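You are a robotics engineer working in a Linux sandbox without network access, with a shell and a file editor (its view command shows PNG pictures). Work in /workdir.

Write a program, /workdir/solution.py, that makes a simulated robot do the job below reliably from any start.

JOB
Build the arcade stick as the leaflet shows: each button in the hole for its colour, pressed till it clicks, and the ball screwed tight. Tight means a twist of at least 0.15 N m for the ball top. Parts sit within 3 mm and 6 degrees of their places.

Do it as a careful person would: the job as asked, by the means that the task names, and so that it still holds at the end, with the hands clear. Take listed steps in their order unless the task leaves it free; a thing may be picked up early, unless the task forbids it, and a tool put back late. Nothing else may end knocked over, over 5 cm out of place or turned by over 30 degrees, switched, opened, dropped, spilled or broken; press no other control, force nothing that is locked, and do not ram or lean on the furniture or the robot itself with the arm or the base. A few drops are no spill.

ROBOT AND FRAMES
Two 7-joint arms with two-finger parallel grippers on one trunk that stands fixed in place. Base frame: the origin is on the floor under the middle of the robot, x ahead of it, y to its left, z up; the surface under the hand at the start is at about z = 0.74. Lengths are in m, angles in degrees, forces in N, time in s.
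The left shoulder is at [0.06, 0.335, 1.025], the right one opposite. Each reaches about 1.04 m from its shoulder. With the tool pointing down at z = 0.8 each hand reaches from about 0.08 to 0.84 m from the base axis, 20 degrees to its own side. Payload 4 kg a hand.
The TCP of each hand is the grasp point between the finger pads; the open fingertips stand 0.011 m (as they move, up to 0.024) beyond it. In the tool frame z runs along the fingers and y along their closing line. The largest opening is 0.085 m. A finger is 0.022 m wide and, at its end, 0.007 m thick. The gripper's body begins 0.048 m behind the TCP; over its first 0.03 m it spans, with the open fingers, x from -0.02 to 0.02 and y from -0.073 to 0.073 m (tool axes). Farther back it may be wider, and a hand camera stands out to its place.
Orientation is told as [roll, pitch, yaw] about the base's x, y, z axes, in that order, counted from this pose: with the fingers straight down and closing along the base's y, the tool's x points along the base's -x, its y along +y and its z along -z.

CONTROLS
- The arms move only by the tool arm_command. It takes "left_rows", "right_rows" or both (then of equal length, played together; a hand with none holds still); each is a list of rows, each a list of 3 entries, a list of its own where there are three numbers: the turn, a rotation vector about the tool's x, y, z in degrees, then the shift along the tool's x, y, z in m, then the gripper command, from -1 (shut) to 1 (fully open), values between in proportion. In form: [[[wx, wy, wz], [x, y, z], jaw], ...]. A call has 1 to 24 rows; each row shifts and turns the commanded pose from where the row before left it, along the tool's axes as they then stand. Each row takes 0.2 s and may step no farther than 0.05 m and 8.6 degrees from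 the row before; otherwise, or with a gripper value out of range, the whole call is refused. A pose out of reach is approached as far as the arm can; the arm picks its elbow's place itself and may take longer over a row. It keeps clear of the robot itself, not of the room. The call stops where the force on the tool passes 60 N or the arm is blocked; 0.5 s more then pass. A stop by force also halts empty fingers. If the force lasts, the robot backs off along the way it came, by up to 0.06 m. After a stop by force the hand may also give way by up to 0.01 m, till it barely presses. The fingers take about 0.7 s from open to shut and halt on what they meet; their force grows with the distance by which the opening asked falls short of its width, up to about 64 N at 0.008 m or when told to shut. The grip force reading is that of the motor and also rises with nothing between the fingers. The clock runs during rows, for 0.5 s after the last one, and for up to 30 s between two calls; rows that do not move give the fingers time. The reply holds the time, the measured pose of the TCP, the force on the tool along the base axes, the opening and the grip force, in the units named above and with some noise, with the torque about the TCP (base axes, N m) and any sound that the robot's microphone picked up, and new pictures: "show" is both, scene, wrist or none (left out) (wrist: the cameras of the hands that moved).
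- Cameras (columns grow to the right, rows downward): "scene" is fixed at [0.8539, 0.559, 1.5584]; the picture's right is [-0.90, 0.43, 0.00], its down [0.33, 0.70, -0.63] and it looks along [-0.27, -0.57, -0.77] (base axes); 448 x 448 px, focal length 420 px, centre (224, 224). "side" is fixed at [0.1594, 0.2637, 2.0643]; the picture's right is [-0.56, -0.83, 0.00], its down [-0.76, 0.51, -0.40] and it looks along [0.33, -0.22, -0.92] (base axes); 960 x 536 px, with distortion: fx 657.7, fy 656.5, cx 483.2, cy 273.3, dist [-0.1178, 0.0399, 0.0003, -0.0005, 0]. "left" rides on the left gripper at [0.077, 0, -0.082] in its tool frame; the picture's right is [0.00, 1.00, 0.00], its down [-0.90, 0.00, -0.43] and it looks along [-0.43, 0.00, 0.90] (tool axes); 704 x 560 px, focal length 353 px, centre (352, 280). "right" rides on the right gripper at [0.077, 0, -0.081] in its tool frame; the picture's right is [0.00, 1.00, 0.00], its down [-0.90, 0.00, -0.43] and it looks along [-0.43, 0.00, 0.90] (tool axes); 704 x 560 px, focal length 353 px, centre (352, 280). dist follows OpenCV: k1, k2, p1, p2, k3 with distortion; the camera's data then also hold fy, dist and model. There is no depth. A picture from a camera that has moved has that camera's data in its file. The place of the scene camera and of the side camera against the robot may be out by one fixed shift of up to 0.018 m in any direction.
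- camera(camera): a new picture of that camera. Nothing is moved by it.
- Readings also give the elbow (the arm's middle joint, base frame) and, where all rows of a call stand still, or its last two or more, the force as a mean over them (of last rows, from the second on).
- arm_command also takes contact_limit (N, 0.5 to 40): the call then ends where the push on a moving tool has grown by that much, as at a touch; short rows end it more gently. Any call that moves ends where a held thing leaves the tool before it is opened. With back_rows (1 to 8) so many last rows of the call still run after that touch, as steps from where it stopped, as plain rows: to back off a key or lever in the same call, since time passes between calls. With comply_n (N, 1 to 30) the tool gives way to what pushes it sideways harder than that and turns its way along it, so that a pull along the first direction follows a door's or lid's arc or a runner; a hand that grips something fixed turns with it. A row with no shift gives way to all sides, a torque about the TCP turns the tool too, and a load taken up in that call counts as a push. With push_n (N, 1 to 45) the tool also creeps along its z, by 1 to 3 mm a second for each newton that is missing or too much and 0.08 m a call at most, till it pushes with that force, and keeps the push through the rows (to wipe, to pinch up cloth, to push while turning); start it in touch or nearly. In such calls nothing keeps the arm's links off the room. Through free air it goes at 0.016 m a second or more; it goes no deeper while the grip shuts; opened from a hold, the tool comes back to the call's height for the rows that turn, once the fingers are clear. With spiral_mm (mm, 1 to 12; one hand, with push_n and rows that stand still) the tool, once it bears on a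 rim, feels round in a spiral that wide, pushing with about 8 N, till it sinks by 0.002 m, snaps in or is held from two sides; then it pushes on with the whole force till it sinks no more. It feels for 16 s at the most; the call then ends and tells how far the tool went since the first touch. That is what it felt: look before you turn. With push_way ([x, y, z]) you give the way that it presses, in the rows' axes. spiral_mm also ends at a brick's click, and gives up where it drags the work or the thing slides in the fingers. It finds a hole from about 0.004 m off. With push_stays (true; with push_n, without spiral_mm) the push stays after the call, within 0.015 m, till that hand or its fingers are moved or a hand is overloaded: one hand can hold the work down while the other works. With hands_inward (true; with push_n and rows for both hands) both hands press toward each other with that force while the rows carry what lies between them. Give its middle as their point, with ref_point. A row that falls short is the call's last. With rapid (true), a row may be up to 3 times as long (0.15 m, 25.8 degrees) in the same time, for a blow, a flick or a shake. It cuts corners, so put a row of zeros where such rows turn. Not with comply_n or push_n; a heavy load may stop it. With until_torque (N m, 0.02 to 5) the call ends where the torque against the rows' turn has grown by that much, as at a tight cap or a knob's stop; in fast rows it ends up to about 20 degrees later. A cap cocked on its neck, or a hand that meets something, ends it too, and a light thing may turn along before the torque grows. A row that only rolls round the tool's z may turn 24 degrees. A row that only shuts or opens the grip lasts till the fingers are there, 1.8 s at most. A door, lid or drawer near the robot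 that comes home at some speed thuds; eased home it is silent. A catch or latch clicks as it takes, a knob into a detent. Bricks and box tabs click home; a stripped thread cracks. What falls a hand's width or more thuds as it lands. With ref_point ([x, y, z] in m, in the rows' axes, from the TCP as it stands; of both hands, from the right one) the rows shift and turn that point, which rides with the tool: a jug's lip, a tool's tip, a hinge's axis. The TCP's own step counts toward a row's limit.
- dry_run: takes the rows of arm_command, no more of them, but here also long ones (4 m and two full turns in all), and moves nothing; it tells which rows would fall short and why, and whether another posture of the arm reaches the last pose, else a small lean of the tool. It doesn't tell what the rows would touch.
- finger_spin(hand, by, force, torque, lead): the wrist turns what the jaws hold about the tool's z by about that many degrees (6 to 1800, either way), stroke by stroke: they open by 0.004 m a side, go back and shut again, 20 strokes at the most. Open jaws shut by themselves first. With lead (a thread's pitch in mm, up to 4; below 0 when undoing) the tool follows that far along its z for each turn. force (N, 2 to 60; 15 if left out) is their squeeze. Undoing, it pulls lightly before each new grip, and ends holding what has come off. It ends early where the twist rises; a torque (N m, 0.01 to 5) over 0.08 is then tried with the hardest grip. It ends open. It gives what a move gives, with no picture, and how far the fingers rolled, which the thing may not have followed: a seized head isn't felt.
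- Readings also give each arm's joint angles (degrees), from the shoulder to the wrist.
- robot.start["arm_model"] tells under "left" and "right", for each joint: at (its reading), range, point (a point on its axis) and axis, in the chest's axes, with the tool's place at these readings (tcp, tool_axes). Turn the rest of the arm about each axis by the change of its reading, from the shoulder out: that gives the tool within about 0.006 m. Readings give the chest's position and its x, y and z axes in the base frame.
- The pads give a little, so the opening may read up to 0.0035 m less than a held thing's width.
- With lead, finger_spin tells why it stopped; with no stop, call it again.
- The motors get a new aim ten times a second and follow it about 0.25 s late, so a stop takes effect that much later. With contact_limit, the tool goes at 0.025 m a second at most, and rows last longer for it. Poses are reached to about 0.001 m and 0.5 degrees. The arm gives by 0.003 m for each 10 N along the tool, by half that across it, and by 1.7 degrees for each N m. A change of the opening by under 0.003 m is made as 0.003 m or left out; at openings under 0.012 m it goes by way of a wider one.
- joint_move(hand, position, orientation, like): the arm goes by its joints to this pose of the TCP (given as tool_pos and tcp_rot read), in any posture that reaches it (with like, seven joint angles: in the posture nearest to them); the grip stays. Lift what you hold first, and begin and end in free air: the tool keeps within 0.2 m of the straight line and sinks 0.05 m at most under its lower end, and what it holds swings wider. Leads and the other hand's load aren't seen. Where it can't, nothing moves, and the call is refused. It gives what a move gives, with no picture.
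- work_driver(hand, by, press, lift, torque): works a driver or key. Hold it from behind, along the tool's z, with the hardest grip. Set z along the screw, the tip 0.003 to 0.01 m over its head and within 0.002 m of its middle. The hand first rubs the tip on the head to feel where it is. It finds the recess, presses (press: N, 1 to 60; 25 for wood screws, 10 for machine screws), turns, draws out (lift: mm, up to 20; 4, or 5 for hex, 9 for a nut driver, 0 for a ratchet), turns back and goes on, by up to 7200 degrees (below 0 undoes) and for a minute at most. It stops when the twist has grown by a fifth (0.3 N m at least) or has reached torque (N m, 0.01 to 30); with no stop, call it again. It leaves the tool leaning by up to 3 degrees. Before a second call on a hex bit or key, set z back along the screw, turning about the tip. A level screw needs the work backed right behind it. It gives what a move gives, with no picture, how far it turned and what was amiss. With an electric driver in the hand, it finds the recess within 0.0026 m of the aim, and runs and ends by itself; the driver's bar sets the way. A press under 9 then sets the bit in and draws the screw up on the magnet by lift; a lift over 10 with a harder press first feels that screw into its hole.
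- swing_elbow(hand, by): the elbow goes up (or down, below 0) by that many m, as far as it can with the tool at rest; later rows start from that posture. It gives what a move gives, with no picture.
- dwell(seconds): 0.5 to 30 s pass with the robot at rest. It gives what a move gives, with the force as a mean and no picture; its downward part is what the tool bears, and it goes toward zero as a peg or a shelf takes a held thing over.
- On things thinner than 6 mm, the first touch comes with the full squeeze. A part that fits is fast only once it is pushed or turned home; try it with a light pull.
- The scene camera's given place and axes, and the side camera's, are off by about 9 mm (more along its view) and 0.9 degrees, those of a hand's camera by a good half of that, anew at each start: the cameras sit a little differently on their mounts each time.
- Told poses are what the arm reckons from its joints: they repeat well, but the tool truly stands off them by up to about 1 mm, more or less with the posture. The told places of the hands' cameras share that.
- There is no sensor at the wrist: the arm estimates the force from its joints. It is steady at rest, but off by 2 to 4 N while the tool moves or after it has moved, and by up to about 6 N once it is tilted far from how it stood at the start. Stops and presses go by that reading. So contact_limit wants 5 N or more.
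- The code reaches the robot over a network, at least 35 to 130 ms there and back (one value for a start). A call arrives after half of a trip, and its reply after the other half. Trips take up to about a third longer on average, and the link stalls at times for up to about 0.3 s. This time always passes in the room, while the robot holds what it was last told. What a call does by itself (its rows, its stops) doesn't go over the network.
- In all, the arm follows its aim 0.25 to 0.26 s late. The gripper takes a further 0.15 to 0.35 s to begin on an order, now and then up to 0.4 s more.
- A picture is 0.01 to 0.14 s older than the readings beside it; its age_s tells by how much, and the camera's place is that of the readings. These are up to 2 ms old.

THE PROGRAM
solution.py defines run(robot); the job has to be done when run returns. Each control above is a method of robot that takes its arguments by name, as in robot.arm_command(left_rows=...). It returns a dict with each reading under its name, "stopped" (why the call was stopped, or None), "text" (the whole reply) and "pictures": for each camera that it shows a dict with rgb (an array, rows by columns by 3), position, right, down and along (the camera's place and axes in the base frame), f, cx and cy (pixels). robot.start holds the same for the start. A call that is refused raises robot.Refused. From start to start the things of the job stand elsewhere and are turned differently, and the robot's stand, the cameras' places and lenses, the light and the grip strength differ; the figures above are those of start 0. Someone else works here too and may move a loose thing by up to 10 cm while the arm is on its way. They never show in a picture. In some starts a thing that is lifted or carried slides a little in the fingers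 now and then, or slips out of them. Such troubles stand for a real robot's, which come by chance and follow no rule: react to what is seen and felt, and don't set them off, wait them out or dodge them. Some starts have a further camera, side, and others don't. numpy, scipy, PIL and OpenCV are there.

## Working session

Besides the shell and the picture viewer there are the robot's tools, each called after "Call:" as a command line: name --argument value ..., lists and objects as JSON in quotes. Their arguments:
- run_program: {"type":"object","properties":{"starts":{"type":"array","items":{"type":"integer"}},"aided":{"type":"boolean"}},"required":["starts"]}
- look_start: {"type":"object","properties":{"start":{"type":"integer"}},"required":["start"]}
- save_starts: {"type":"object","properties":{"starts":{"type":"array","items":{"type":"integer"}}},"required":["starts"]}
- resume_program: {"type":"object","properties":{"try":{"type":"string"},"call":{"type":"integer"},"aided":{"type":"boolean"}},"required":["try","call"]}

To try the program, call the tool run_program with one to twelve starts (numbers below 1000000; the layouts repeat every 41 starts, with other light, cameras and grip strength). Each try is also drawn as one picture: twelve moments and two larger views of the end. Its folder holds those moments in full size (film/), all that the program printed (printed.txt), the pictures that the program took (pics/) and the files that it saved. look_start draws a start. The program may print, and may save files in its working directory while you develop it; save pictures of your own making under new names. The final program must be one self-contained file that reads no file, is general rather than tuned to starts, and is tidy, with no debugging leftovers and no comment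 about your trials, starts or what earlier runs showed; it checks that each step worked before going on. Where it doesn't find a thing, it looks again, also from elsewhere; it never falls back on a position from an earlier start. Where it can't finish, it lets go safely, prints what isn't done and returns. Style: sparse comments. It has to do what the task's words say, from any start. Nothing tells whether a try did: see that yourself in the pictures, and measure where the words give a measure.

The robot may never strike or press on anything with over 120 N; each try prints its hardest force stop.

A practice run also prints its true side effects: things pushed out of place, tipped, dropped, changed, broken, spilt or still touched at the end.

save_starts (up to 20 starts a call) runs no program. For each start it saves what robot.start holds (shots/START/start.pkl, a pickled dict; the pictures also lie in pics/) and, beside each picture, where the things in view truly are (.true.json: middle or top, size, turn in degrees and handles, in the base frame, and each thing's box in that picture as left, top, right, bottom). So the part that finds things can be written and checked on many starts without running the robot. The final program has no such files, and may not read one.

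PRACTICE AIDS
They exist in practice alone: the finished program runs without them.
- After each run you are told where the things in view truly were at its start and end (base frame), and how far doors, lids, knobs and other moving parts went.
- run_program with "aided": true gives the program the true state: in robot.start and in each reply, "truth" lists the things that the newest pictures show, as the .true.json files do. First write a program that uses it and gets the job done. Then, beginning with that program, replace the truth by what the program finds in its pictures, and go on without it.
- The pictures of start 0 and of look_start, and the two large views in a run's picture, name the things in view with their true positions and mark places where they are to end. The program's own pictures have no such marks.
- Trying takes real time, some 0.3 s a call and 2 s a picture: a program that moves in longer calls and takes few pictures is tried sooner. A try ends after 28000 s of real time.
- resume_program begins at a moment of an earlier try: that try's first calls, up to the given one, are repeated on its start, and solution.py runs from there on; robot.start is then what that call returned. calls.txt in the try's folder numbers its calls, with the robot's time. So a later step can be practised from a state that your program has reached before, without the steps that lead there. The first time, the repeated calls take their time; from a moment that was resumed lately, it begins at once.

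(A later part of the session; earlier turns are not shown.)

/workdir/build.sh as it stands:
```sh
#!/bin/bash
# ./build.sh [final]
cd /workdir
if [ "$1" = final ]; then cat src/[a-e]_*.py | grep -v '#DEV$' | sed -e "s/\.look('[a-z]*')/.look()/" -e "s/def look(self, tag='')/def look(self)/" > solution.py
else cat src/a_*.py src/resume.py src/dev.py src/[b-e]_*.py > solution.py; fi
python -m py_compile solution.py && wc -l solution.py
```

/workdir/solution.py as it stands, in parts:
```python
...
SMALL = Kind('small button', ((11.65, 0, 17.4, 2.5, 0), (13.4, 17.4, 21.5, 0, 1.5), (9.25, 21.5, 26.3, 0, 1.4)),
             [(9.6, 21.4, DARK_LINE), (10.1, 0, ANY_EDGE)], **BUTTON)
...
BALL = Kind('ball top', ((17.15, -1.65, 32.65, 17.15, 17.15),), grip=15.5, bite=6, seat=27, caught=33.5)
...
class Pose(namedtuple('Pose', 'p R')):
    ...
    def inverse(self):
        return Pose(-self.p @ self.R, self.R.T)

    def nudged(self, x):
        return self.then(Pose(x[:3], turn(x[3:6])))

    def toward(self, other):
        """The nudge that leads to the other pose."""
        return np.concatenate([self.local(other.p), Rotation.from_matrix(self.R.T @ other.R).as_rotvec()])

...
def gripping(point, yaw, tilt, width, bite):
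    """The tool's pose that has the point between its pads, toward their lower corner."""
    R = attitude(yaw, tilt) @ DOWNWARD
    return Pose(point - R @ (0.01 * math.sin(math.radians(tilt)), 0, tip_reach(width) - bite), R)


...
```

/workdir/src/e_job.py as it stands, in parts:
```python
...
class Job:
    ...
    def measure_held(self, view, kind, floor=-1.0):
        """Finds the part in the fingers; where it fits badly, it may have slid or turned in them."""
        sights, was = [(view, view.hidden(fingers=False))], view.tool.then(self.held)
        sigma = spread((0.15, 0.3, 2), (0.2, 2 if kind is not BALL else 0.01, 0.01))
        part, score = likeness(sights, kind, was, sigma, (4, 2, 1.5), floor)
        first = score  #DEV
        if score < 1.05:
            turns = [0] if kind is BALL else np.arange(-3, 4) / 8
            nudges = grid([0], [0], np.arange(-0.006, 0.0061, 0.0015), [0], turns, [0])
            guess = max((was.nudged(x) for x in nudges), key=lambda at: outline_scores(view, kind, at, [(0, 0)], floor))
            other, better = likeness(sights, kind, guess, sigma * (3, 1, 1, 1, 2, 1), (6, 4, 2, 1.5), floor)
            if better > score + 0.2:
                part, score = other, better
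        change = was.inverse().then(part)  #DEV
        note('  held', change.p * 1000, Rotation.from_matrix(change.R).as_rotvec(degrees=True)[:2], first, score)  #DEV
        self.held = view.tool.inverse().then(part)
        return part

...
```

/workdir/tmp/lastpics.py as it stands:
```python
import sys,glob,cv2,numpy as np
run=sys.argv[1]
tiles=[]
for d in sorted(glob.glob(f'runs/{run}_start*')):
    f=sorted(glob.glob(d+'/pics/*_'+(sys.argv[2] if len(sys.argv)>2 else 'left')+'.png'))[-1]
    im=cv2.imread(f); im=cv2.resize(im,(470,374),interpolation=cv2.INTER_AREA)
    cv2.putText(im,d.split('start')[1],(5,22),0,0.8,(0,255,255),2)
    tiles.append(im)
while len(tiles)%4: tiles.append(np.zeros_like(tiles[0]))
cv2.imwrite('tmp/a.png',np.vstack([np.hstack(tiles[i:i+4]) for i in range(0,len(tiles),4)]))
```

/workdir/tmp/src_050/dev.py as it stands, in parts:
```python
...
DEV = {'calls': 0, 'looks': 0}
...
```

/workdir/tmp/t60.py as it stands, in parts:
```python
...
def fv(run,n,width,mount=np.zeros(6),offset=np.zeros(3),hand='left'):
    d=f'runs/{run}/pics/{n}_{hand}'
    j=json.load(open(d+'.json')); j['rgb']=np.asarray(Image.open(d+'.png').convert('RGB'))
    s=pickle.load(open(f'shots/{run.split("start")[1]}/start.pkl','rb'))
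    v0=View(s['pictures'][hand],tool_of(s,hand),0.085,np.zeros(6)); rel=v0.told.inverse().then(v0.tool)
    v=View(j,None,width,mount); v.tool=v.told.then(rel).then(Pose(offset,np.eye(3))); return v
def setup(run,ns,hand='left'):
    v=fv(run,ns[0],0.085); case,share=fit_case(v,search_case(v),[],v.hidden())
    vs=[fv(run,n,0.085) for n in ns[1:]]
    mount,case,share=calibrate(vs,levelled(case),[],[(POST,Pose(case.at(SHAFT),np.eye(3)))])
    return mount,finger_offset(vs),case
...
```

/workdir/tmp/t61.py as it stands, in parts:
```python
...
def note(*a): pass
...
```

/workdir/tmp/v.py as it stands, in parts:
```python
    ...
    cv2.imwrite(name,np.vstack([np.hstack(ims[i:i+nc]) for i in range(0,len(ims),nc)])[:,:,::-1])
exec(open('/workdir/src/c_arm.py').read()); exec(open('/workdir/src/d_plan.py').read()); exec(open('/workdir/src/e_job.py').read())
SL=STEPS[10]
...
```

```bash
cd /workdir && python3 - <<'E'
p='src/e_job.py'; s=open(p).read()
for old,new in [('''it may have slid or turned in them."""''','''it may have slid in them, or even turned."""'''),
('''        if score < 1.05:
            turns = [0] if kind is BALL else np.arange(-3, 4) / 8
''','''        for turns in [[0]] if kind is BALL else [[0], np.arange(-3, 4) / 8]:
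            if score > 1.05:
                break
''')]:
    assert s.count(old)==1, old
    s=s.replace(old,new)
open(p,'w').write(s)
E
./build.sh final && diff tmp/solution_050.py solution.py; cp solution.py tmp/solution_053.py; rm -rf tmp/src_053; cp -r src tmp/src_053
awk 'length>120' solution.py | wc -l; grep -c "DEV\|note(" solution.py; python3 -m pyflakes solution.py 2>/dev/null | head
OMP_NUM_THREADS=1 timeout 200 python3 - <<'E'
exec(open('/workdir/tmp/t61.py').read().split("\nif __name__")[0])
run='052_start41636'
mount,off,case=setup(run,['013','017','020','024','028'])
vs=[fv(run,n,0.0268,mount,off) for n in ('072','075')]
job=Job.__new__(Job); job.held=gripping(np.zeros(3),0,0,SMALL.width,SMALL.bite).inverse(); job.measure_held(vs[0],SMALL); true=job.held
for x in ([-0.06,1.43,2.76],[-0.47,1.23,-4.57],[1.82,1.44,4.57]):
    job.held=true.nudged(np.array(x+[0,0,0])/1000)
    for v in vs: job.measure_held(v,SMALL)
    print(x, round(np.degrees(true.toward(job.held)[4]),1))
E
python3 -c "print([s%41 for s in (53301,53427,53553,53681,53808,53934,54058,54184,54310,54435,54564,54693)])"
```

```text
1385 solution.py
1182c1182
<         """Finds the part in the fingers; where it fits badly, it may have slid or turned in them."""
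---
>         """Finds the part in the fingers; where it fits badly, it may have slid in them, or even turned."""
1186,1187c1186,1188
<         if score < 1.05:
<             turns = [0] if kind is BALL else np.arange(-3, 4) / 8
---
>         for turns in [[0]] if kind is BALL else [[0], np.arange(-3, 4) / 8]:
>             if score > 1.05:
>                 break
0
0
[-0.06, 1.43, 2.76] 0.3
[-0.47, 1.23, -4.57] 0.1
[1.82, 1.44, 4.57] 0.6
[1, 4, 7, 12, 16, 19, 20, 23, 26, 28, 34, 40]
```

Call:
run_program --starts '[53301,53427,53553,53681,53808,53934,54058,54184,54310,54435,54564,54693]'

```text
start 53301: the program ran to its end; ended at 844 s after 658 calls; force stops 0; side effects: none; picture: runs/054_start53301/film.png
truly, at the start (base frame, m): arcade stick middle [0.564, 0.059, 0.785], turned 174.0 degrees; shaft sleeve middle [0.645, 0.405, 0.757], turned 90.0 degrees; dust washer middle [0.645, 0.345, 0.757], turned 90.0 degrees; arcade button middle [0.684, -0.303, 0.758], turned -158.0 degrees; arcade button middle [0.608, -0.233, 0.758], turned -27.0 degrees; arcade button middle [0.67, -0.188, 0.758], turned -31.0 degrees; arcade button middle [0.55, -0.24, 0.758], turned 90.0 degrees; arcade button middle [0.549, -0.326, 0.758], turned 41.0 degrees; arcade button middle [0.612, -0.305, 0.758], turned -138.0 degrees; arcade button middle [0.615, -0.175, 0.758], turned 90.0 degrees; arcade button middle [0.68, -0.24, 0.758], turned 90.0 degrees; small arcade button middle [0.565, 0.408, 0.758], turned 90.0 degrees; small arcade button middle [0.565, 0.352, 0.758], turned 90.0 degrees; ball top middle [0.663, 0.267, 0.76], turned 126.0 degrees; lever parts tray middle [0.605, 0.35, 0.75], turned -90.0 degrees; button tray middle [0.615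, -0.24, 0.744], turned -90.0 degrees
truly, at the end (base frame, m): arcade stick middle [0.564, 0.059, 0.785], turned 174.0 degrees; shaft sleeve middle [0.653, 0.063, 0.808], turned 64.0 degrees; dust washer middle [0.653, 0.063, 0.796], turned 67.0 degrees; arcade button middle [0.505, 0.086, 0.791], turned -148.0 degrees; arcade button middle [0.534, 0.044, 0.791], turned 10.0 degrees; arcade button middle [0.575, 0.093, 0.791], turned -19.0 degrees; arcade button middle [0.541, 0.083, 0.791], turned 90.0 degrees; arcade button middle [0.498, 0.048, 0.791], turned 80.0 degrees; arcade button middle [0.462, 0.057, 0.791], turned -98.0 degrees; arcade button middle [0.568, 0.055, 0.791], turned 112.0 degrees; arcade button middle [0.47, 0.096, 0.791], turned 125.0 degrees; small arcade button middle [0.674, -0.026, 0.791], turned 52.0 degrees; small arcade button middle [0.635, -0.022, 0.791], turned 56.0 degrees; ball top middle [0.653, 0.063, 0.838], turned 80.0 degrees; bottom letter boxes door middle [0.547, -0.556, 1.07], turned to 0.0 degrees (shut 0.0, open 105.0); network plug middle [0.566, -0.388, 0.746], turned 90.0 degrees
truly, parts that move: bottom letter boxes door turns from 0 (shut) to 105 (open) degrees: 0 at the start, 0 to 0 on the way, 0 at the end
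The green button in hole 3: it is no longer where it was.

start 53427: the program ran to its end; ended at 882 s after 668 calls; force stops 0; side effects: none; picture: runs/054_start53427/film.png
truly, at the start (base frame, m): arcade stick middle [0.637, 0.116, 0.785], turned -98.0 degrees; shaft sleeve middle [0.664, 0.457, 0.757], turned 87.0 degrees; dust washer middle [0.661, 0.397, 0.757], turned 87.0 degrees; arcade button middle [0.655, -0.265, 0.758], turned 64.0 degrees; arcade button middle [0.55, -0.125, 0.758], turned 90.0 degrees; arcade button middle [0.68, -0.125, 0.758], turned 90.0 degrees; arcade button middle [0.566, -0.195, 0.758], turned -80.0 degrees; arcade button middle [0.585, -0.275, 0.758], turned 92.0 degrees; arcade button middle [0.615, -0.19, 0.758], turned 90.0 degrees; arcade button middle [0.615, -0.125, 0.758], turned 90.0 degrees; arcade button middle [0.68, -0.19, 0.758], turned 90.0 degrees; small arcade button middle [0.584, 0.464, 0.758], turned 87.0 degrees; small arcade button middle [0.668, 0.342, 0.758], turned 96.0 degrees; ball top middle [0.583, 0.407, 0.76], turned 61.0 degrees; bottom letter boxes door middle [0.547, -0.506, 1.07], turned to 0.0 degrees (shut 0.0, open 105.0); lever parts tray middle [0.622, 0.404, 0.75], turned -93.0 degrees
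truly, at the end (base frame, m): arcade stick middle [0.637, 0.115, 0.785], turned -98.0 degrees; shaft sleeve middle [0.637, 0.204, 0.808], turned 72.0 degrees; dust washer middle [0.637, 0.205, 0.796], turned 71.0 degrees; arcade button middle [0.641, 0.119, 0.791], turned 96.0 degrees; arcade button middle [0.651, 0.084, 0.791], turned 56.0 degrees; arcade button middle [0.603, 0.128, 0.791], turned 108.0 degrees; arcade button middle [0.635, 0.014, 0.791], turned -146.0 degrees; arcade button middle [0.646, 0.049, 0.791], turned 49.0 degrees; arcade button middle [0.613, 0.094, 0.791], turned 80.0 degrees; arcade button middle [0.608, 0.058, 0.791], turned 41.0 degrees; arcade button middle [0.597, 0.023, 0.791], turned 36.0 degrees; small arcade button middle [0.726, 0.222, 0.791], turned 20.0 degrees; small arcade button middle [0.721, 0.183, 0.791], turned 85.0 degrees; ball top middle [0.637, 0.204, 0.838], turned 11.0 degrees; bottom letter boxes door middle [0.547, -0.506, 1.07], turned to 0.0 degrees (shut 0.0, open 105.0); network plug middle [0.566, -0.338, 0.746], turned 90.0 degrees
truly, parts that move: bottom letter boxes door turns from 0 (shut) to 105 (open) degrees: 0 at the start, 0 to 0 on the way, 0 at the end
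The white small button in hole 9: it is no longer where it was.

start 53553: the program ran to its end; ended at 807 s after 654 calls; force stops 0; side effects: none; picture: runs/054_start53553/film.png
truly, at the start (base frame, m): arcade stick middle [0.569, -0.014, 0.785], turned -8.0 degrees; shaft sleeve middle [0.627, 0.354, 0.757], turned 94.0 degrees; dust washer middle [0.631, 0.294, 0.757], turned 94.0 degrees; arcade button middle [0.657, -0.358, 0.758], turned -102.0 degrees; arcade button middle [0.55, -0.225, 0.758], turned 90.0 degrees; arcade button middle [0.701, -0.212, 0.758], turned -83.0 degrees; arcade button middle [0.552, -0.279, 0.758], turned -103.0 degrees; arcade button middle [0.596, -0.363, 0.758], turned 50.0 degrees; arcade button middle [0.615, -0.29, 0.758], turned 90.0 degrees; arcade button middle [0.615, -0.225, 0.758], turned 90.0 degrees; arcade button middle [0.68, -0.29, 0.758], turned 90.0 degrees; small arcade button middle [0.547, 0.351, 0.758], turned 94.0 degrees; small arcade button middle [0.577, 0.301, 0.758], turned 115.0 degrees; ball top middle [0.604, 0.215, 0.76], turned -73.0 degrees; bottom letter boxes door middle [0.547, -0.606, 1.07], turned to 0.0 degrees (shut 0.0, open 105.0); network plug middle [0.566, -0.438, 0.746], turned 90.0 degrees
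truly, at the end (base frame, m): arcade stick middle [0.569, -0.014, 0.785], turned -8.0 degrees; shaft sleeve middle [0.481, -0.014, 0.808], turned 48.0 degrees; dust washer middle [0.48, -0.013, 0.796], turned 58.0 degrees; arcade button middle [0.627, -0.043, 0.791], turned -88.0 degrees; arcade button middle [0.662, -0.054, 0.791], turned 89.0 degrees; arcade button middle [0.557, -0.048, 0.791], turned -83.0 degrees; arcade button middle [0.591, -0.038, 0.791], turned -88.0 degrees; arcade button middle [0.636, -0.005, 0.791], turned 82.0 degrees; arcade button middle [0.671, -0.016, 0.791], turned 113.0 degrees; arcade button middle [0.566, -0.01, 0.791], turned 111.0 degrees; arcade button middle [0.6, 0.0, 0.791], turned 115.0 degrees; small arcade button middle [0.462, 0.075, 0.791], turned 59.0 degrees; small arcade button middle [0.502, 0.07, 0.791], turned 88.0 degrees; ball top middle [0.48, -0.014, 0.838], turned -124.0 degrees; bottom letter boxes door middle [0.547, -0.606, 1.07], turned to 0.0 degrees (shut 0.0, open 105.0); network plug middle [0.566, -0.438, 0.746], turned 90.0 degrees
truly, parts that move: bottom letter boxes door turns from 0 (shut) to 105 (open) degrees: 0 at the start, 0 to 0 on the way, 0 at the end

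start 53681: the program ran to its end; ended at 854 s after 677 calls; force stops 0; side effects: none; picture: runs/054_start53681/film.png
truly, at the start (base frame, m): arcade stick middle [0.763, 0.122, 0.785], turned -95.0 degrees; shaft sleeve middle [0.745, 0.455, 0.757], turned 90.0 degrees; dust washer middle [0.745, 0.395, 0.757], turned 90.0 degrees; arcade button middle [0.715, -0.255, 0.758], turned 90.0 degrees; arcade button middle [0.668, -0.127, 0.758], turned 88.0 degrees; arcade button middle [0.767, -0.246, 0.758], turned -36.0 degrees; arcade button middle [0.65, -0.19, 0.758], turned 90.0 degrees; arcade button middle [0.65, -0.255, 0.758], turned 90.0 degrees; arcade button middle [0.715, -0.19, 0.758], turned 90.0 degrees; arcade button middle [0.715, -0.125, 0.758], turned 90.0 degrees; arcade button middle [0.802, -0.134, 0.758], turned -20.0 degrees; small arcade button middle [0.665, 0.458, 0.758], turned 90.0 degrees; small arcade button middle [0.665, 0.402, 0.758], turned 90.0 degrees; ball top middle [0.663, 0.319, 0.76], turned -31.0 degrees; button tray middle [0.715, -0.19, 0.744], turned -90.0 degrees; network plug middle [0.666, -0.338, 0.746], turned 90.0 degrees
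truly, at the end (base frame, m): arcade stick middle [0.762, 0.122, 0.785], turned -95.0 degrees; shaft sleeve middle [0.758, 0.211, 0.808], turned 79.0 degrees; dust washer middle [0.758, 0.211, 0.796], turned 75.0 degrees; arcade button middle [0.736, 0.063, 0.791], turned 113.0 degrees; arcade button middle [0.778, 0.092, 0.791], turned 78.0 degrees; arcade button middle [0.728, 0.133, 0.791], turned -10.0 degrees; arcade button middle [0.766, 0.02, 0.791], turned 104.0 degrees; arcade button middle [0.775, 0.056, 0.791], turned 108.0 degrees; arcade button middle [0.739, 0.099, 0.791], turned 81.0 degrees; arcade button middle [0.767, 0.126, 0.791], turned 106.0 degrees; arcade button middle [0.727, 0.028, 0.791], turned -5.0 degrees; small arcade button middle [0.846, 0.233, 0.791], turned 73.0 degrees; small arcade button middle [0.843, 0.193, 0.791], turned 73.0 degrees; ball top middle [0.758, 0.211, 0.838], turned -109.0 degrees; bottom letter boxes door middle [0.647, -0.506, 1.07], turned to 0.0 degrees (shut 0.0, open 105.0); network plug middle [0.666, -0.338, 0.746], turned 90.0 degrees
truly, parts that move: bottom letter boxes door turns from 0 (shut) to 105 (open) degrees: 0 at the start, 0 to 0 on the way, 0 at the end
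The orange small button in hole 10: it is no longer where it was.

start 53808: the program ran to its end; ended at 837 s after 648 calls; force stops 0; side effects: none; picture: runs/054_start53808/film.png
truly, at the start (base frame, m): arcade stick middle [0.569, -0.003, 0.785], turned -157.0 degrees; shaft sleeve middle [0.659, 0.357, 0.757], turned 88.0 degrees; dust washer middle [0.656, 0.298, 0.757], turned 88.0 degrees; arcade button middle [0.693, -0.35, 0.758], turned 114.0 degrees; arcade button middle [0.55, -0.225, 0.758], turned 90.0 degrees; arcade button middle [0.68, -0.225, 0.758], turned 90.0 degrees; arcade button middle [0.55, -0.29, 0.758], turned 90.0 degrees; arcade button middle [0.566, -0.359, 0.758], turned -143.0 degrees; arcade button middle [0.615, -0.29, 0.758], turned 90.0 degrees; arcade button middle [0.615, -0.225, 0.758], turned 90.0 degrees; arcade button middle [0.634, -0.359, 0.758], turned -179.0 degrees; small arcade button middle [0.579, 0.364, 0.758], turned 88.0 degrees; small arcade button middle [0.577, 0.308, 0.758], turned 88.0 degrees; ball top middle [0.581, 0.254, 0.76], turned -168.0 degrees; lever parts tray middle [0.617, 0.304, 0.75], turned -92.0 degrees; bottom letter boxes door middle [0.547, -0.606, 1.07], turned to 0.0 degrees (shut 0.0, open 105.0)
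truly, at the end (base frame, m): arcade stick middle [0.569, -0.003, 0.785], turned -157.0 degrees; shaft sleeve middle [0.646, 0.042, 0.808], turned 61.0 degrees; dust washer middle [0.645, 0.042, 0.796], turned 64.0 degrees; arcade button middle [0.505, -0.008, 0.791], turned 152.0 degrees; arcade button middle [0.55, -0.031, 0.791], turned 109.0 degrees; arcade button middle [0.516, -0.045, 0.791], turned 112.0 degrees; arcade button middle [0.538, 0.006, 0.791], turned 120.0 degrees; arcade button middle [0.563, 0.032, 0.791], turned -101.0 degrees; arcade button middle [0.481, -0.054, 0.791], turned 119.0 degrees; arcade button middle [0.574, -0.005, 0.791], turned 112.0 degrees; arcade button middle [0.469, -0.017, 0.791], turned -139.0 degrees; small arcade button middle [0.707, -0.025, 0.791], turned 54.0 degrees; small arcade button middle [0.67, -0.041, 0.791], turned 49.0 degrees; ball top middle [0.645, 0.042, 0.838], turned 148.0 degrees; bottom letter boxes door middle [0.547, -0.606, 1.07], turned to 0.0 degrees (shut 0.0, open 105.0); network plug middle [0.566, -0.438, 0.746], turned 90.0 degrees
truly, parts that move: bottom letter boxes door turns from 0 (shut) to 105 (open) degrees: 0 at the start, 0 to 0 on the way, 0 at the end

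start 53934: the program ran to its end; ended at 902 s after 656 calls; force stops 0; side effects: none; picture: runs/054_start53934/film.png
truly, at the start (base frame, m): arcade stick middle [0.643, -0.033, 0.785], turned 9.0 degrees; shaft sleeve middle [0.705, 0.31, 0.757], turned 97.0 degrees; dust washer middle [0.712, 0.25, 0.757], turned 97.0 degrees; arcade button middle [0.684, -0.427, 0.758], turned 11.0 degrees; arcade button middle [0.6, -0.275, 0.758], turned 90.0 degrees; arcade button middle [0.687, -0.265, 0.758], turned 153.0 degrees; arcade button middle [0.6, -0.34, 0.758], turned 90.0 degrees; arcade button middle [0.6, -0.405, 0.758], turned 90.0 degrees; arcade button middle [0.665, -0.34, 0.758], turned 90.0 degrees; arcade button middle [0.754, -0.394, 0.758], turned 71.0 degrees; arcade button middle [0.73, -0.34, 0.758], turned 90.0 degrees; small arcade button middle [0.625, 0.303, 0.758], turned 97.0 degrees; small arcade button middle [0.666, 0.252, 0.758], turned -85.0 degrees; ball top middle [0.684, 0.184, 0.76], turned 19.0 degrees; bottom letter boxes door middle [0.597, -0.656, 1.07], turned to 0.0 degrees (shut 0.0, open 105.0); network plug middle [0.616, -0.488, 0.746], turned 90.0 degrees
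truly, at the end (base frame, m): arcade stick middle [0.643, -0.033, 0.785], turned 9.0 degrees; shaft sleeve middle [0.558, -0.059, 0.808], turned 59.0 degrees; dust washer middle [0.558, -0.059, 0.796], turned 66.0 degrees; arcade button middle [0.707, -0.044, 0.791], turned 43.0 degrees; arcade button middle [0.669, -0.011, 0.791], turned 110.0 degrees; arcade button middle [0.704, -0.005, 0.791], turned 175.0 degrees; arcade button middle [0.741, -0.005, 0.791], turned 117.0 degrees; arcade button middle [0.641, -0.069, 0.791], turned 121.0 degrees; arcade button middle [0.671, -0.05, 0.791], turned 115.0 degrees; arcade button middle [0.638, -0.03, 0.791], turned 106.0 degrees; arcade button middle [0.743, -0.044, 0.791], turned 114.0 degrees; small arcade button middle [0.515, 0.02, 0.791], turned 65.0 degrees; small arcade button middle [0.554, 0.027, 0.791], turned -110.0 degrees; ball top middle [0.558, -0.059, 0.838], turned -34.0 degrees; teal t-shirt middle [0.679, 0.483, 0.781], its own corners (two of the hem, then the upper outer ends) [[0.744, 0.483, 0.746], [0.683, 0.481, 0.746], [0.645, 0.577, 0.746], [0.73, 0.402, 0.746]], the middle of its top edge [0.604, 0.512, 0.751], 18% lying open; network plug middle [0.616, -0.488, 0.746], turned 90.0 degrees
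truly, parts that move: bottom letter boxes door turns from 0 (shut) to 105 (open) degrees: 0 at the start, 0 to 0 on the way, 0 at the end

start 54058: the program ran to its end; ended at 815 s after 648 calls; force stops 0; side effects: none; picture: runs/054_start54058/film.png
truly, at the start (base frame, m): arcade stick middle [0.588, 0.062, 0.785], turned -83.0 degrees; shaft sleeve middle [0.645, 0.405, 0.757], turned 90.0 degrees; dust washer middle [0.645, 0.345, 0.757], turned 90.0 degrees; arcade button middle [0.631, -0.282, 0.758], turned 37.0 degrees; arcade button middle [0.55, -0.175, 0.758], turned 90.0 degrees; arcade button middle [0.689, -0.163, 0.758], turned -70.0 degrees; arcade button middle [0.55, -0.24, 0.758], turned 90.0 degrees; arcade button middle [0.552, -0.327, 0.758], turned -156.0 degrees; arcade button middle [0.696, -0.295, 0.758], turned 7.0 degrees; arcade button middle [0.625, -0.156, 0.758], turned 7.0 degrees; arcade button middle [0.599, -0.223, 0.758], turned 174.0 degrees; small arcade button middle [0.565, 0.408, 0.758], turned 90.0 degrees; small arcade button middle [0.675, 0.286, 0.758], turned 115.0 degrees; ball top middle [0.583, 0.339, 0.76], turned 127.0 degrees; bottom letter boxes door middle [0.547, -0.556, 1.07], turned to 0.0 degrees (shut 0.0, open 105.0); button tray middle [0.615, -0.24, 0.744], turned -90.0 degrees
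truly, at the end (base frame, m): arcade stick middle [0.588, 0.062, 0.785], turned -83.0 degrees; shaft sleeve middle [0.566, 0.148, 0.808], turned 68.0 degrees; dust washer middle [0.565, 0.148, 0.796], turned 69.0 degrees; arcade button middle [0.591, 0.067, 0.791], turned 68.0 degrees; arcade button middle [0.573, -0.037, 0.791], turned 47.0 degrees; arcade button middle [0.552, 0.066, 0.791], turned -45.0 degrees; arcade button middle [0.57, 0.035, 0.791], turned 17.0 degrees; arcade button middle [0.613, 0.0, 0.791], turned 175.0 degrees; arcade button middle [0.612, -0.037, 0.791], turned -32.0 degrees; arcade button middle [0.574, -0.001, 0.791], turned -28.0 degrees; arcade button middle [0.609, 0.036, 0.791], turned 156.0 degrees; small arcade button middle [0.647, 0.188, 0.791], turned 64.0 degrees; small arcade button middle [0.652, 0.149, 0.791], turned 103.0 degrees; ball top middle [0.565, 0.148, 0.838], turned 59.0 degrees; bottom letter boxes door middle [0.547, -0.556, 1.07], turned to 0.0 degrees (shut 0.0, open 105.0); network plug middle [0.566, -0.388, 0.746], turned 90.0 degrees
truly, parts that move: bottom letter boxes door turns from 0 (shut) to 105 (open) degrees: 0 at the start, 0 to 0 on the way, 0 at the end

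start 54184: the program ran to its end; ended at 859 s after 665 calls; force stops 0; side effects: none; picture: runs/054_start54184/film.png
truly, at the start (base frame, m): arcade stick middle [0.651, 0.038, 0.785], turned 9.0 degrees; shaft sleeve middle [0.695, 0.355, 0.757], turned 90.0 degrees; dust washer middle [0.695, 0.295, 0.757], turned 90.0 degrees; arcade button middle [0.657, -0.356, 0.758], turned 16.0 degrees; arcade button middle [0.608, -0.203, 0.758], turned -33.0 degrees; arcade button middle [0.73, -0.225, 0.758], turned 90.0 degrees; arcade button middle [0.6, -0.29, 0.758], turned 90.0 degrees; arcade button middle [0.6, -0.355, 0.758], turned 90.0 degrees; arcade button middle [0.718, -0.344, 0.758], turned 156.0 degrees; arcade button middle [0.674, -0.242, 0.758], turned -172.0 degrees; arcade button middle [0.73, -0.29, 0.758], turned 90.0 degrees; small arcade button middle [0.615, 0.358, 0.758], turned 90.0 degrees; small arcade button middle [0.63, 0.292, 0.758], turned -75.0 degrees; ball top middle [0.727, 0.238, 0.76], turned 27.0 degrees; bottom letter boxes door middle [0.597, -0.606, 1.07], turned to 0.0 degrees (shut 0.0, open 105.0); network plug middle [0.616, -0.438, 0.746], turned 90.0 degrees
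truly, at the end (base frame, m): arcade stick middle [0.651, 0.038, 0.785], turned 9.0 degrees; shaft sleeve middle [0.567, 0.012, 0.808], turned 57.0 degrees; dust washer middle [0.568, 0.012, 0.796], turned 60.0 degrees; arcade button middle [0.647, 0.042, 0.791], turned 50.0 degrees; arcade button middle [0.677, 0.061, 0.791], turned -14.0 degrees; arcade button middle [0.649, 0.002, 0.791], turned 103.0 degrees; arcade button middle [0.749, 0.066, 0.791], turned 115.0 degrees; arcade button middle [0.713, 0.067, 0.791], turned 126.0 degrees; arcade button middle [0.679, 0.022, 0.791], turned -164.0 degrees; arcade button middle [0.715, 0.027, 0.791], turned -156.0 degrees; arcade button middle [0.751, 0.027, 0.791], turned 112.0 degrees; small arcade button middle [0.523, 0.092, 0.791], turned 51.0 degrees; small arcade button middle [0.562, 0.099, 0.791], turned -89.0 degrees; ball top middle [0.566, 0.012, 0.838], turned -31.0 degrees; bottom letter boxes door middle [0.597, -0.606, 1.07], turned to 0.0 degrees (shut 0.0, open 105.0); network plug middle [0.616, -0.438, 0.746], turned 90.0 degrees
truly, parts that move: bottom letter boxes door turns from 0 (shut) to 105 (open) degrees: 0 at the start, 0 to 0 on the way, 0 at the end

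start 54310: the program ran to its end; ended at 840 s after 672 calls; force stops 0; side effects: none; picture: runs/054_start54310/film.png
truly, at the start (base frame, m): arcade stick middle [0.759, 0.005, 0.785], turned -80.0 degrees; shaft sleeve middle [0.745, 0.355, 0.757], turned 90.0 degrees; dust washer middle [0.745, 0.295, 0.757], turned 90.0 degrees; arcade button middle [0.745, -0.358, 0.758], turned -23.0 degrees; arcade button middle [0.65, -0.225, 0.758], turned 90.0 degrees; arcade button middle [0.801, -0.218, 0.758], turned -58.0 degrees; arcade button middle [0.65, -0.29, 0.758], turned 90.0 degrees; arcade button middle [0.65, -0.355, 0.758], turned 90.0 degrees; arcade button middle [0.715, -0.29, 0.758], turned 90.0 degrees; arcade button middle [0.715, -0.225, 0.758], turned 90.0 degrees; arcade button middle [0.78, -0.29, 0.758], turned 90.0 degrees; small arcade button middle [0.665, 0.358, 0.758], turned 90.0 degrees; small arcade button middle [0.714, 0.229, 0.758], turned 102.0 degrees; ball top middle [0.662, 0.243, 0.76], turned -88.0 degrees; bottom letter boxes door middle [0.647, -0.606, 1.07], turned to 0.0 degrees (shut 0.0, open 105.0); network plug middle [0.666, -0.438, 0.746], turned 90.0 degrees
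truly, at the end (base frame, m): arcade stick middle [0.759, 0.005, 0.785], turned -80.0 degrees; shaft sleeve middle [0.733, 0.089, 0.808], turned 51.0 degrees; dust washer middle [0.734, 0.089, 0.796], turned 73.0 degrees; arcade button middle [0.762, 0.009, 0.791], turned 4.0 degrees; arcade button middle [0.749, -0.096, 0.791], turned 58.0 degrees; arcade button middle [0.723, 0.007, 0.791], turned -39.0 degrees; arcade button middle [0.788, -0.093, 0.791], turned 78.0 degrees; arcade button middle [0.788, -0.057, 0.791], turned 84.0 degrees; arcade button middle [0.743, -0.024, 0.791], turned 100.0 degrees; arcade button middle [0.749, -0.059, 0.791], turned 66.0 degrees; arcade button middle [0.782, -0.021, 0.791], turned 94.0 degrees; small arcade button middle [0.813, 0.133, 0.791], turned 70.0 degrees; small arcade button middle [0.819, 0.094, 0.791], turned 103.0 degrees; ball top middle [0.733, 0.089, 0.838], turned -132.0 degrees; bottom letter boxes door middle [0.647, -0.606, 1.07], turned to 0.0 degrees (shut 0.0, open 105.0); network plug middle [0.666, -0.438, 0.746], turned 90.0 degrees
truly, parts that move: bottom letter boxes door turns from 0 (shut) to 105 (open) degrees: 0 at the start, 0 to 0 on the way, 0 at the end
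The red button in hole 4: it is no longer where it was.

start 54435: the program ran to its end; ended at 845 s after 653 calls; force stops 0; side effects: none; picture: runs/054_start54435/film.png
truly, at the start (base frame, m): arcade stick middle [0.675, 0.067, 0.785], turned -88.0 degrees; shaft sleeve middle [0.745, 0.405, 0.757], turned 90.0 degrees; dust washer middle [0.745, 0.345, 0.757], turned 90.0 degrees; arcade button middle [0.748, -0.316, 0.758], turned -27.0 degrees; arcade button middle [0.659, -0.159, 0.758], turned -139.0 degrees; arcade button middle [0.78, -0.175, 0.758], turned 90.0 degrees; arcade button middle [0.65, -0.24, 0.758], turned 90.0 degrees; arcade button middle [0.653, -0.314, 0.758], turned -91.0 degrees; arcade button middle [0.715, -0.24, 0.758], turned 90.0 degrees; arcade button middle [0.715, -0.175, 0.758], turned 90.0 degrees; arcade button middle [0.774, -0.262, 0.758], turned 77.0 degrees; small arcade button middle [0.665, 0.408, 0.758], turned 90.0 degrees; small arcade button middle [0.682, 0.322, 0.758], turned 163.0 degrees; ball top middle [0.741, 0.268, 0.76], turned -115.0 degrees; bottom letter boxes door middle [0.647, -0.556, 1.07], turned to 0.0 degrees (shut 0.0, open 105.0); network plug middle [0.666, -0.388, 0.746], turned 90.0 degrees
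truly, at the end (base frame, m): arcade stick middle [0.675, 0.067, 0.785], turned -88.0 degrees; shaft sleeve middle [0.66, 0.155, 0.808], turned 68.0 degrees; dust washer middle [0.659, 0.154, 0.796], turned 73.0 degrees; arcade button middle [0.657, 0.005, 0.791], turned -41.0 degrees; arcade button middle [0.652, -0.031, 0.791], turned 176.0 degrees; arcade button middle [0.64, 0.074, 0.791], turned 113.0 degrees; arcade button middle [0.691, -0.033, 0.791], turned 41.0 degrees; arcade button middle [0.696, 0.003, 0.791], turned -114.0 degrees; arcade button middle [0.655, 0.041, 0.791], turned 92.0 degrees; arcade button middle [0.679, 0.071, 0.791], turned 111.0 degrees; arcade button middle [0.694, 0.039, 0.791], turned 72.0 degrees; small arcade button middle [0.744, 0.188, 0.791], turned 71.0 degrees; small arcade button middle [0.746, 0.148, 0.791], turned 149.0 degrees; ball top middle [0.659, 0.155, 0.838], turned 176.0 degrees; bottom letter boxes door middle [0.647, -0.556, 1.07], turned to 0.0 degrees (shut 0.0, open 105.0); network plug middle [0.666, -0.388, 0.746], turned 90.0 degrees
truly, parts that move: bottom letter boxes door turns from 0 (shut) to 105 (open) degrees: 0 at the start, 0 to 0 on the way, 0 at the end

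start 54564: the program ran to its end; ended at 846 s after 659 calls; force stops 0; side effects: none; picture: runs/054_start54564/film.png
truly, at the start (base frame, m): arcade stick middle [0.665, 0.014, 0.785], turned -99.0 degrees; shaft sleeve middle [0.695, 0.355, 0.757], turned 90.0 degrees; dust washer middle [0.695, 0.295, 0.757], turned 90.0 degrees; arcade button middle [0.685, -0.35, 0.758], turned -116.0 degrees; arcade button middle [0.629, -0.24, 0.758], turned 93.0 degrees; arcade button middle [0.75, -0.353, 0.758], turned 129.0 degrees; arcade button middle [0.6, -0.29, 0.758], turned 90.0 degrees; arcade button middle [0.6, -0.355, 0.758], turned 90.0 degrees; arcade button middle [0.665, -0.29, 0.758], turned 90.0 degrees; arcade button middle [0.687, -0.219, 0.758], turned -82.0 degrees; arcade button middle [0.746, -0.257, 0.758], turned -159.0 degrees; small arcade button middle [0.615, 0.358, 0.758], turned 90.0 degrees; small arcade button middle [0.73, 0.222, 0.758], turned -89.0 degrees; ball top middle [0.62, 0.243, 0.761], turned 156.0 degrees; bottom letter boxes door middle [0.597, -0.606, 1.07], turned to 0.0 degrees (shut 0.0, open 105.0); network plug middle [0.616, -0.438, 0.746], turned 90.0 degrees
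truly, at the end (base frame, m): arcade stick middle [0.665, 0.014, 0.785], turned -99.0 degrees; shaft sleeve middle [0.667, 0.103, 0.808], turned 67.0 degrees; dust washer middle [0.667, 0.103, 0.796], turned 73.0 degrees; arcade button middle [0.636, -0.043, 0.791], turned -150.0 degrees; arcade button middle [0.679, -0.017, 0.791], turned 64.0 degrees; arcade button middle [0.632, 0.027, 0.791], turned 163.0 degrees; arcade button middle [0.641, -0.008, 0.791], turned -178.0 degrees; arcade button middle [0.674, -0.053, 0.791], turned 47.0 degrees; arcade button middle [0.662, -0.088, 0.791], turned 33.0 degrees; arcade button middle [0.67, 0.017, 0.791], turned -62.0 degrees; arcade button middle [0.624, -0.078, 0.791], turned 155.0 degrees; small arcade button middle [0.756, 0.12, 0.791], turned 68.0 degrees; small arcade button middle [0.75, 0.08, 0.791], turned -99.0 degrees; ball top middle [0.667, 0.103, 0.838], turned 117.0 degrees; bottom letter boxes door middle [0.597, -0.606, 1.07], turned to 0.0 degrees (shut 0.0, open 105.0); network plug middle [0.616, -0.438, 0.746], turned 90.0 degrees
truly, parts that move: bottom letter boxes door turns from 0 (shut) to 105 (open) degrees: 0 at the start, 0 to 0 on the way, 0 at the end
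The red button in hole 4: it is no longer where it was.

start 54693: the program ran to its end; ended at 856 s after 666 calls; force stops 0; side effects: none; picture: runs/054_start54693/film.png
truly, at the start (base frame, m): arcade stick middle [0.582, 0.069, 0.785], turned 5.0 degrees; shaft sleeve middle [0.651, 0.41, 0.757], turned 91.0 degrees; dust washer middle [0.652, 0.35, 0.757], turned 91.0 degrees; arcade button middle [0.615, -0.305, 0.758], turned 90.0 degrees; arcade button middle [0.55, -0.175, 0.758], turned 90.0 degrees; arcade button middle [0.68, -0.175, 0.758], turned 90.0 degrees; arcade button middle [0.55, -0.24, 0.758], turned 90.0 degrees; arcade button middle [0.55, -0.305, 0.758], turned 90.0 degrees; arcade button middle [0.668, -0.299, 0.758], turned 107.0 degrees; arcade button middle [0.616, -0.217, 0.758], turned 39.0 degrees; arcade button middle [0.68, -0.24, 0.758], turned 90.0 degrees; small arcade button middle [0.571, 0.41, 0.758], turned 91.0 degrees; small arcade button middle [0.658, 0.297, 0.758], turned -69.0 degrees; ball top middle [0.578, 0.273, 0.76], turned 48.0 degrees; bottom letter boxes door middle [0.547, -0.556, 1.07], turned to 0.0 degrees (shut 0.0, open 105.0); button tray middle [0.615, -0.24, 0.744], turned -90.0 degrees
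truly, at the end (base frame, m): arcade stick middle [0.582, 0.069, 0.785], turned 5.0 degrees; shaft sleeve middle [0.496, 0.049, 0.808], turned 67.0 degrees; dust washer middle [0.497, 0.049, 0.796], turned 57.0 degrees; arcade button middle [0.578, 0.072, 0.791], turned 125.0 degrees; arcade button middle [0.61, 0.089, 0.791], turned 109.0 degrees; arcade button middle [0.577, 0.033, 0.791], turned 98.0 degrees; arcade button middle [0.609, 0.05, 0.791], turned 99.0 degrees; arcade button middle [0.645, 0.092, 0.791], turned 122.0 degrees; arcade button middle [0.682, 0.09, 0.791], turned 137.0 degrees; arcade button middle [0.645, 0.053, 0.791], turned 50.0 degrees; arcade button middle [0.681, 0.05, 0.791], turned 103.0 degrees; small arcade button middle [0.458, 0.132, 0.791], turned 56.0 degrees; small arcade button middle [0.498, 0.135, 0.791], turned -89.0 degrees; ball top middle [0.496, 0.049, 0.838], turned -10.0 degrees; bottom letter boxes door middle [0.547, -0.556, 1.07], turned to 0.0 degrees (shut 0.0, open 105.0); network plug middle [0.566, -0.388, 0.746], turned 90.0 degrees
truly, parts that move: bottom letter boxes door turns from 0 (shut) to 105 (open) degrees: 0 at the start, 0 to 0 on the way, 0 at the end
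```

```bash
cd /workdir; cmp solution.py tmp/solution_053.py && cmp solution.py runs/054_start54693/solution.py && echo "file = tested file"; python3 tmp/lastpics.py 054 && cp tmp/a.png tmp/end_left.png && python3 tmp/lastpics.py 054 right && cp tmp/a.png tmp/end_right.png; cat runs/054_*/printed.txt; echo; grep "  stroke " runs/044_start30809/my_log.txt | tail -7 | cut -c1-110; grep -n "open(\|pickle\|truth\|import " solution.py; grep -n "#" solution.py
```

```text
file = tested file
The green button in hole 3: it is no longer where it was.
The white small button in hole 9: it is no longer where it was.
The orange small button in hole 10: it is no longer where it was.
The red button in hole 4: it is no longer where it was.
The red button in hole 4: it is no longer where it was.

  stroke True 105.40 [0.1, -0.23, -0.1] [ 0.00 -2.90  3.80] 41.40 [-0.07 -0.07  0.00] []
  stroke False 88.01 [0.03, -0.51, -0.43] [-0.30 -1.90  0.60] 42.30 [ 0.45 -0.21  0.00] []
  stroke False 6.00 [-0.21, -0.12, -0.12] [-0.4000  0.6000  0.8000] 42.00 [-0.19  0.06  0.00] []
  stroke False 7.41 [-0.03, 0.05, -0.5] [1.00 2.20 1.60] 41.30 [ 0.09 -0.07  0.00] []
  stroke False 1.81 [0.17, -0.18, -0.33] [-0.20  0.30  1.70] 42.00 [7.87 2.71 0.00] []
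  stroke False 1.90 [0.06, -0.08, -0.45] [0.30 0.40 3.00] 41.50 [1.02 0.97 0.00] []
  stroke False 1.90 [0.03, -0.07, -0.42] [-0.20  2.00  1.70] 42.10 [0.07 1.40 0.00] []
2:import copy
3:import math
4:import re
5:from collections import namedtuple
6:from functools import cached_property
7:from itertools import chain
9:import cv2
10:import numpy as np
11:from scipy.ndimage import gaussian_filter1d, map_coordinates
12:from scipy.spatial.transform import Rotation
28:# The panel in its own frame. Holes: far row, near row, MENU, START.
306:# Marks are points on a thing's edges: place, direction, the lighter or outer side, kind of edge.
414:    # Unknowns: the mount, the case, and how the arm truly stands off in each view.
801:# A grasp holds the part's pose turned to match the tool. Its goal is the yaw at which the part goes
802:# into its place, or else the tool's pose that sets a fallen part down in a better way.
847:                    # Only the pads' corners reach down to a washer that lies flat.
905:# Where a hand looks, ahead and out to its own side: for its tray, and over the whole table.
909:# The way in, from where the part is last looked at: its foot's height over the panel and its offset ahead
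910:# (mm), and its tilt. The washer fits the loose sleeve closely, so its near side is hooked over the rim first.
952:    # The case
996:    # Finding parts
1099:    # Handling
1129:            # A glossy ball's outline tells its height worse than the surface under it does.
1329:            # The torque reading is noisy, so only a row of early halts means tight.
```

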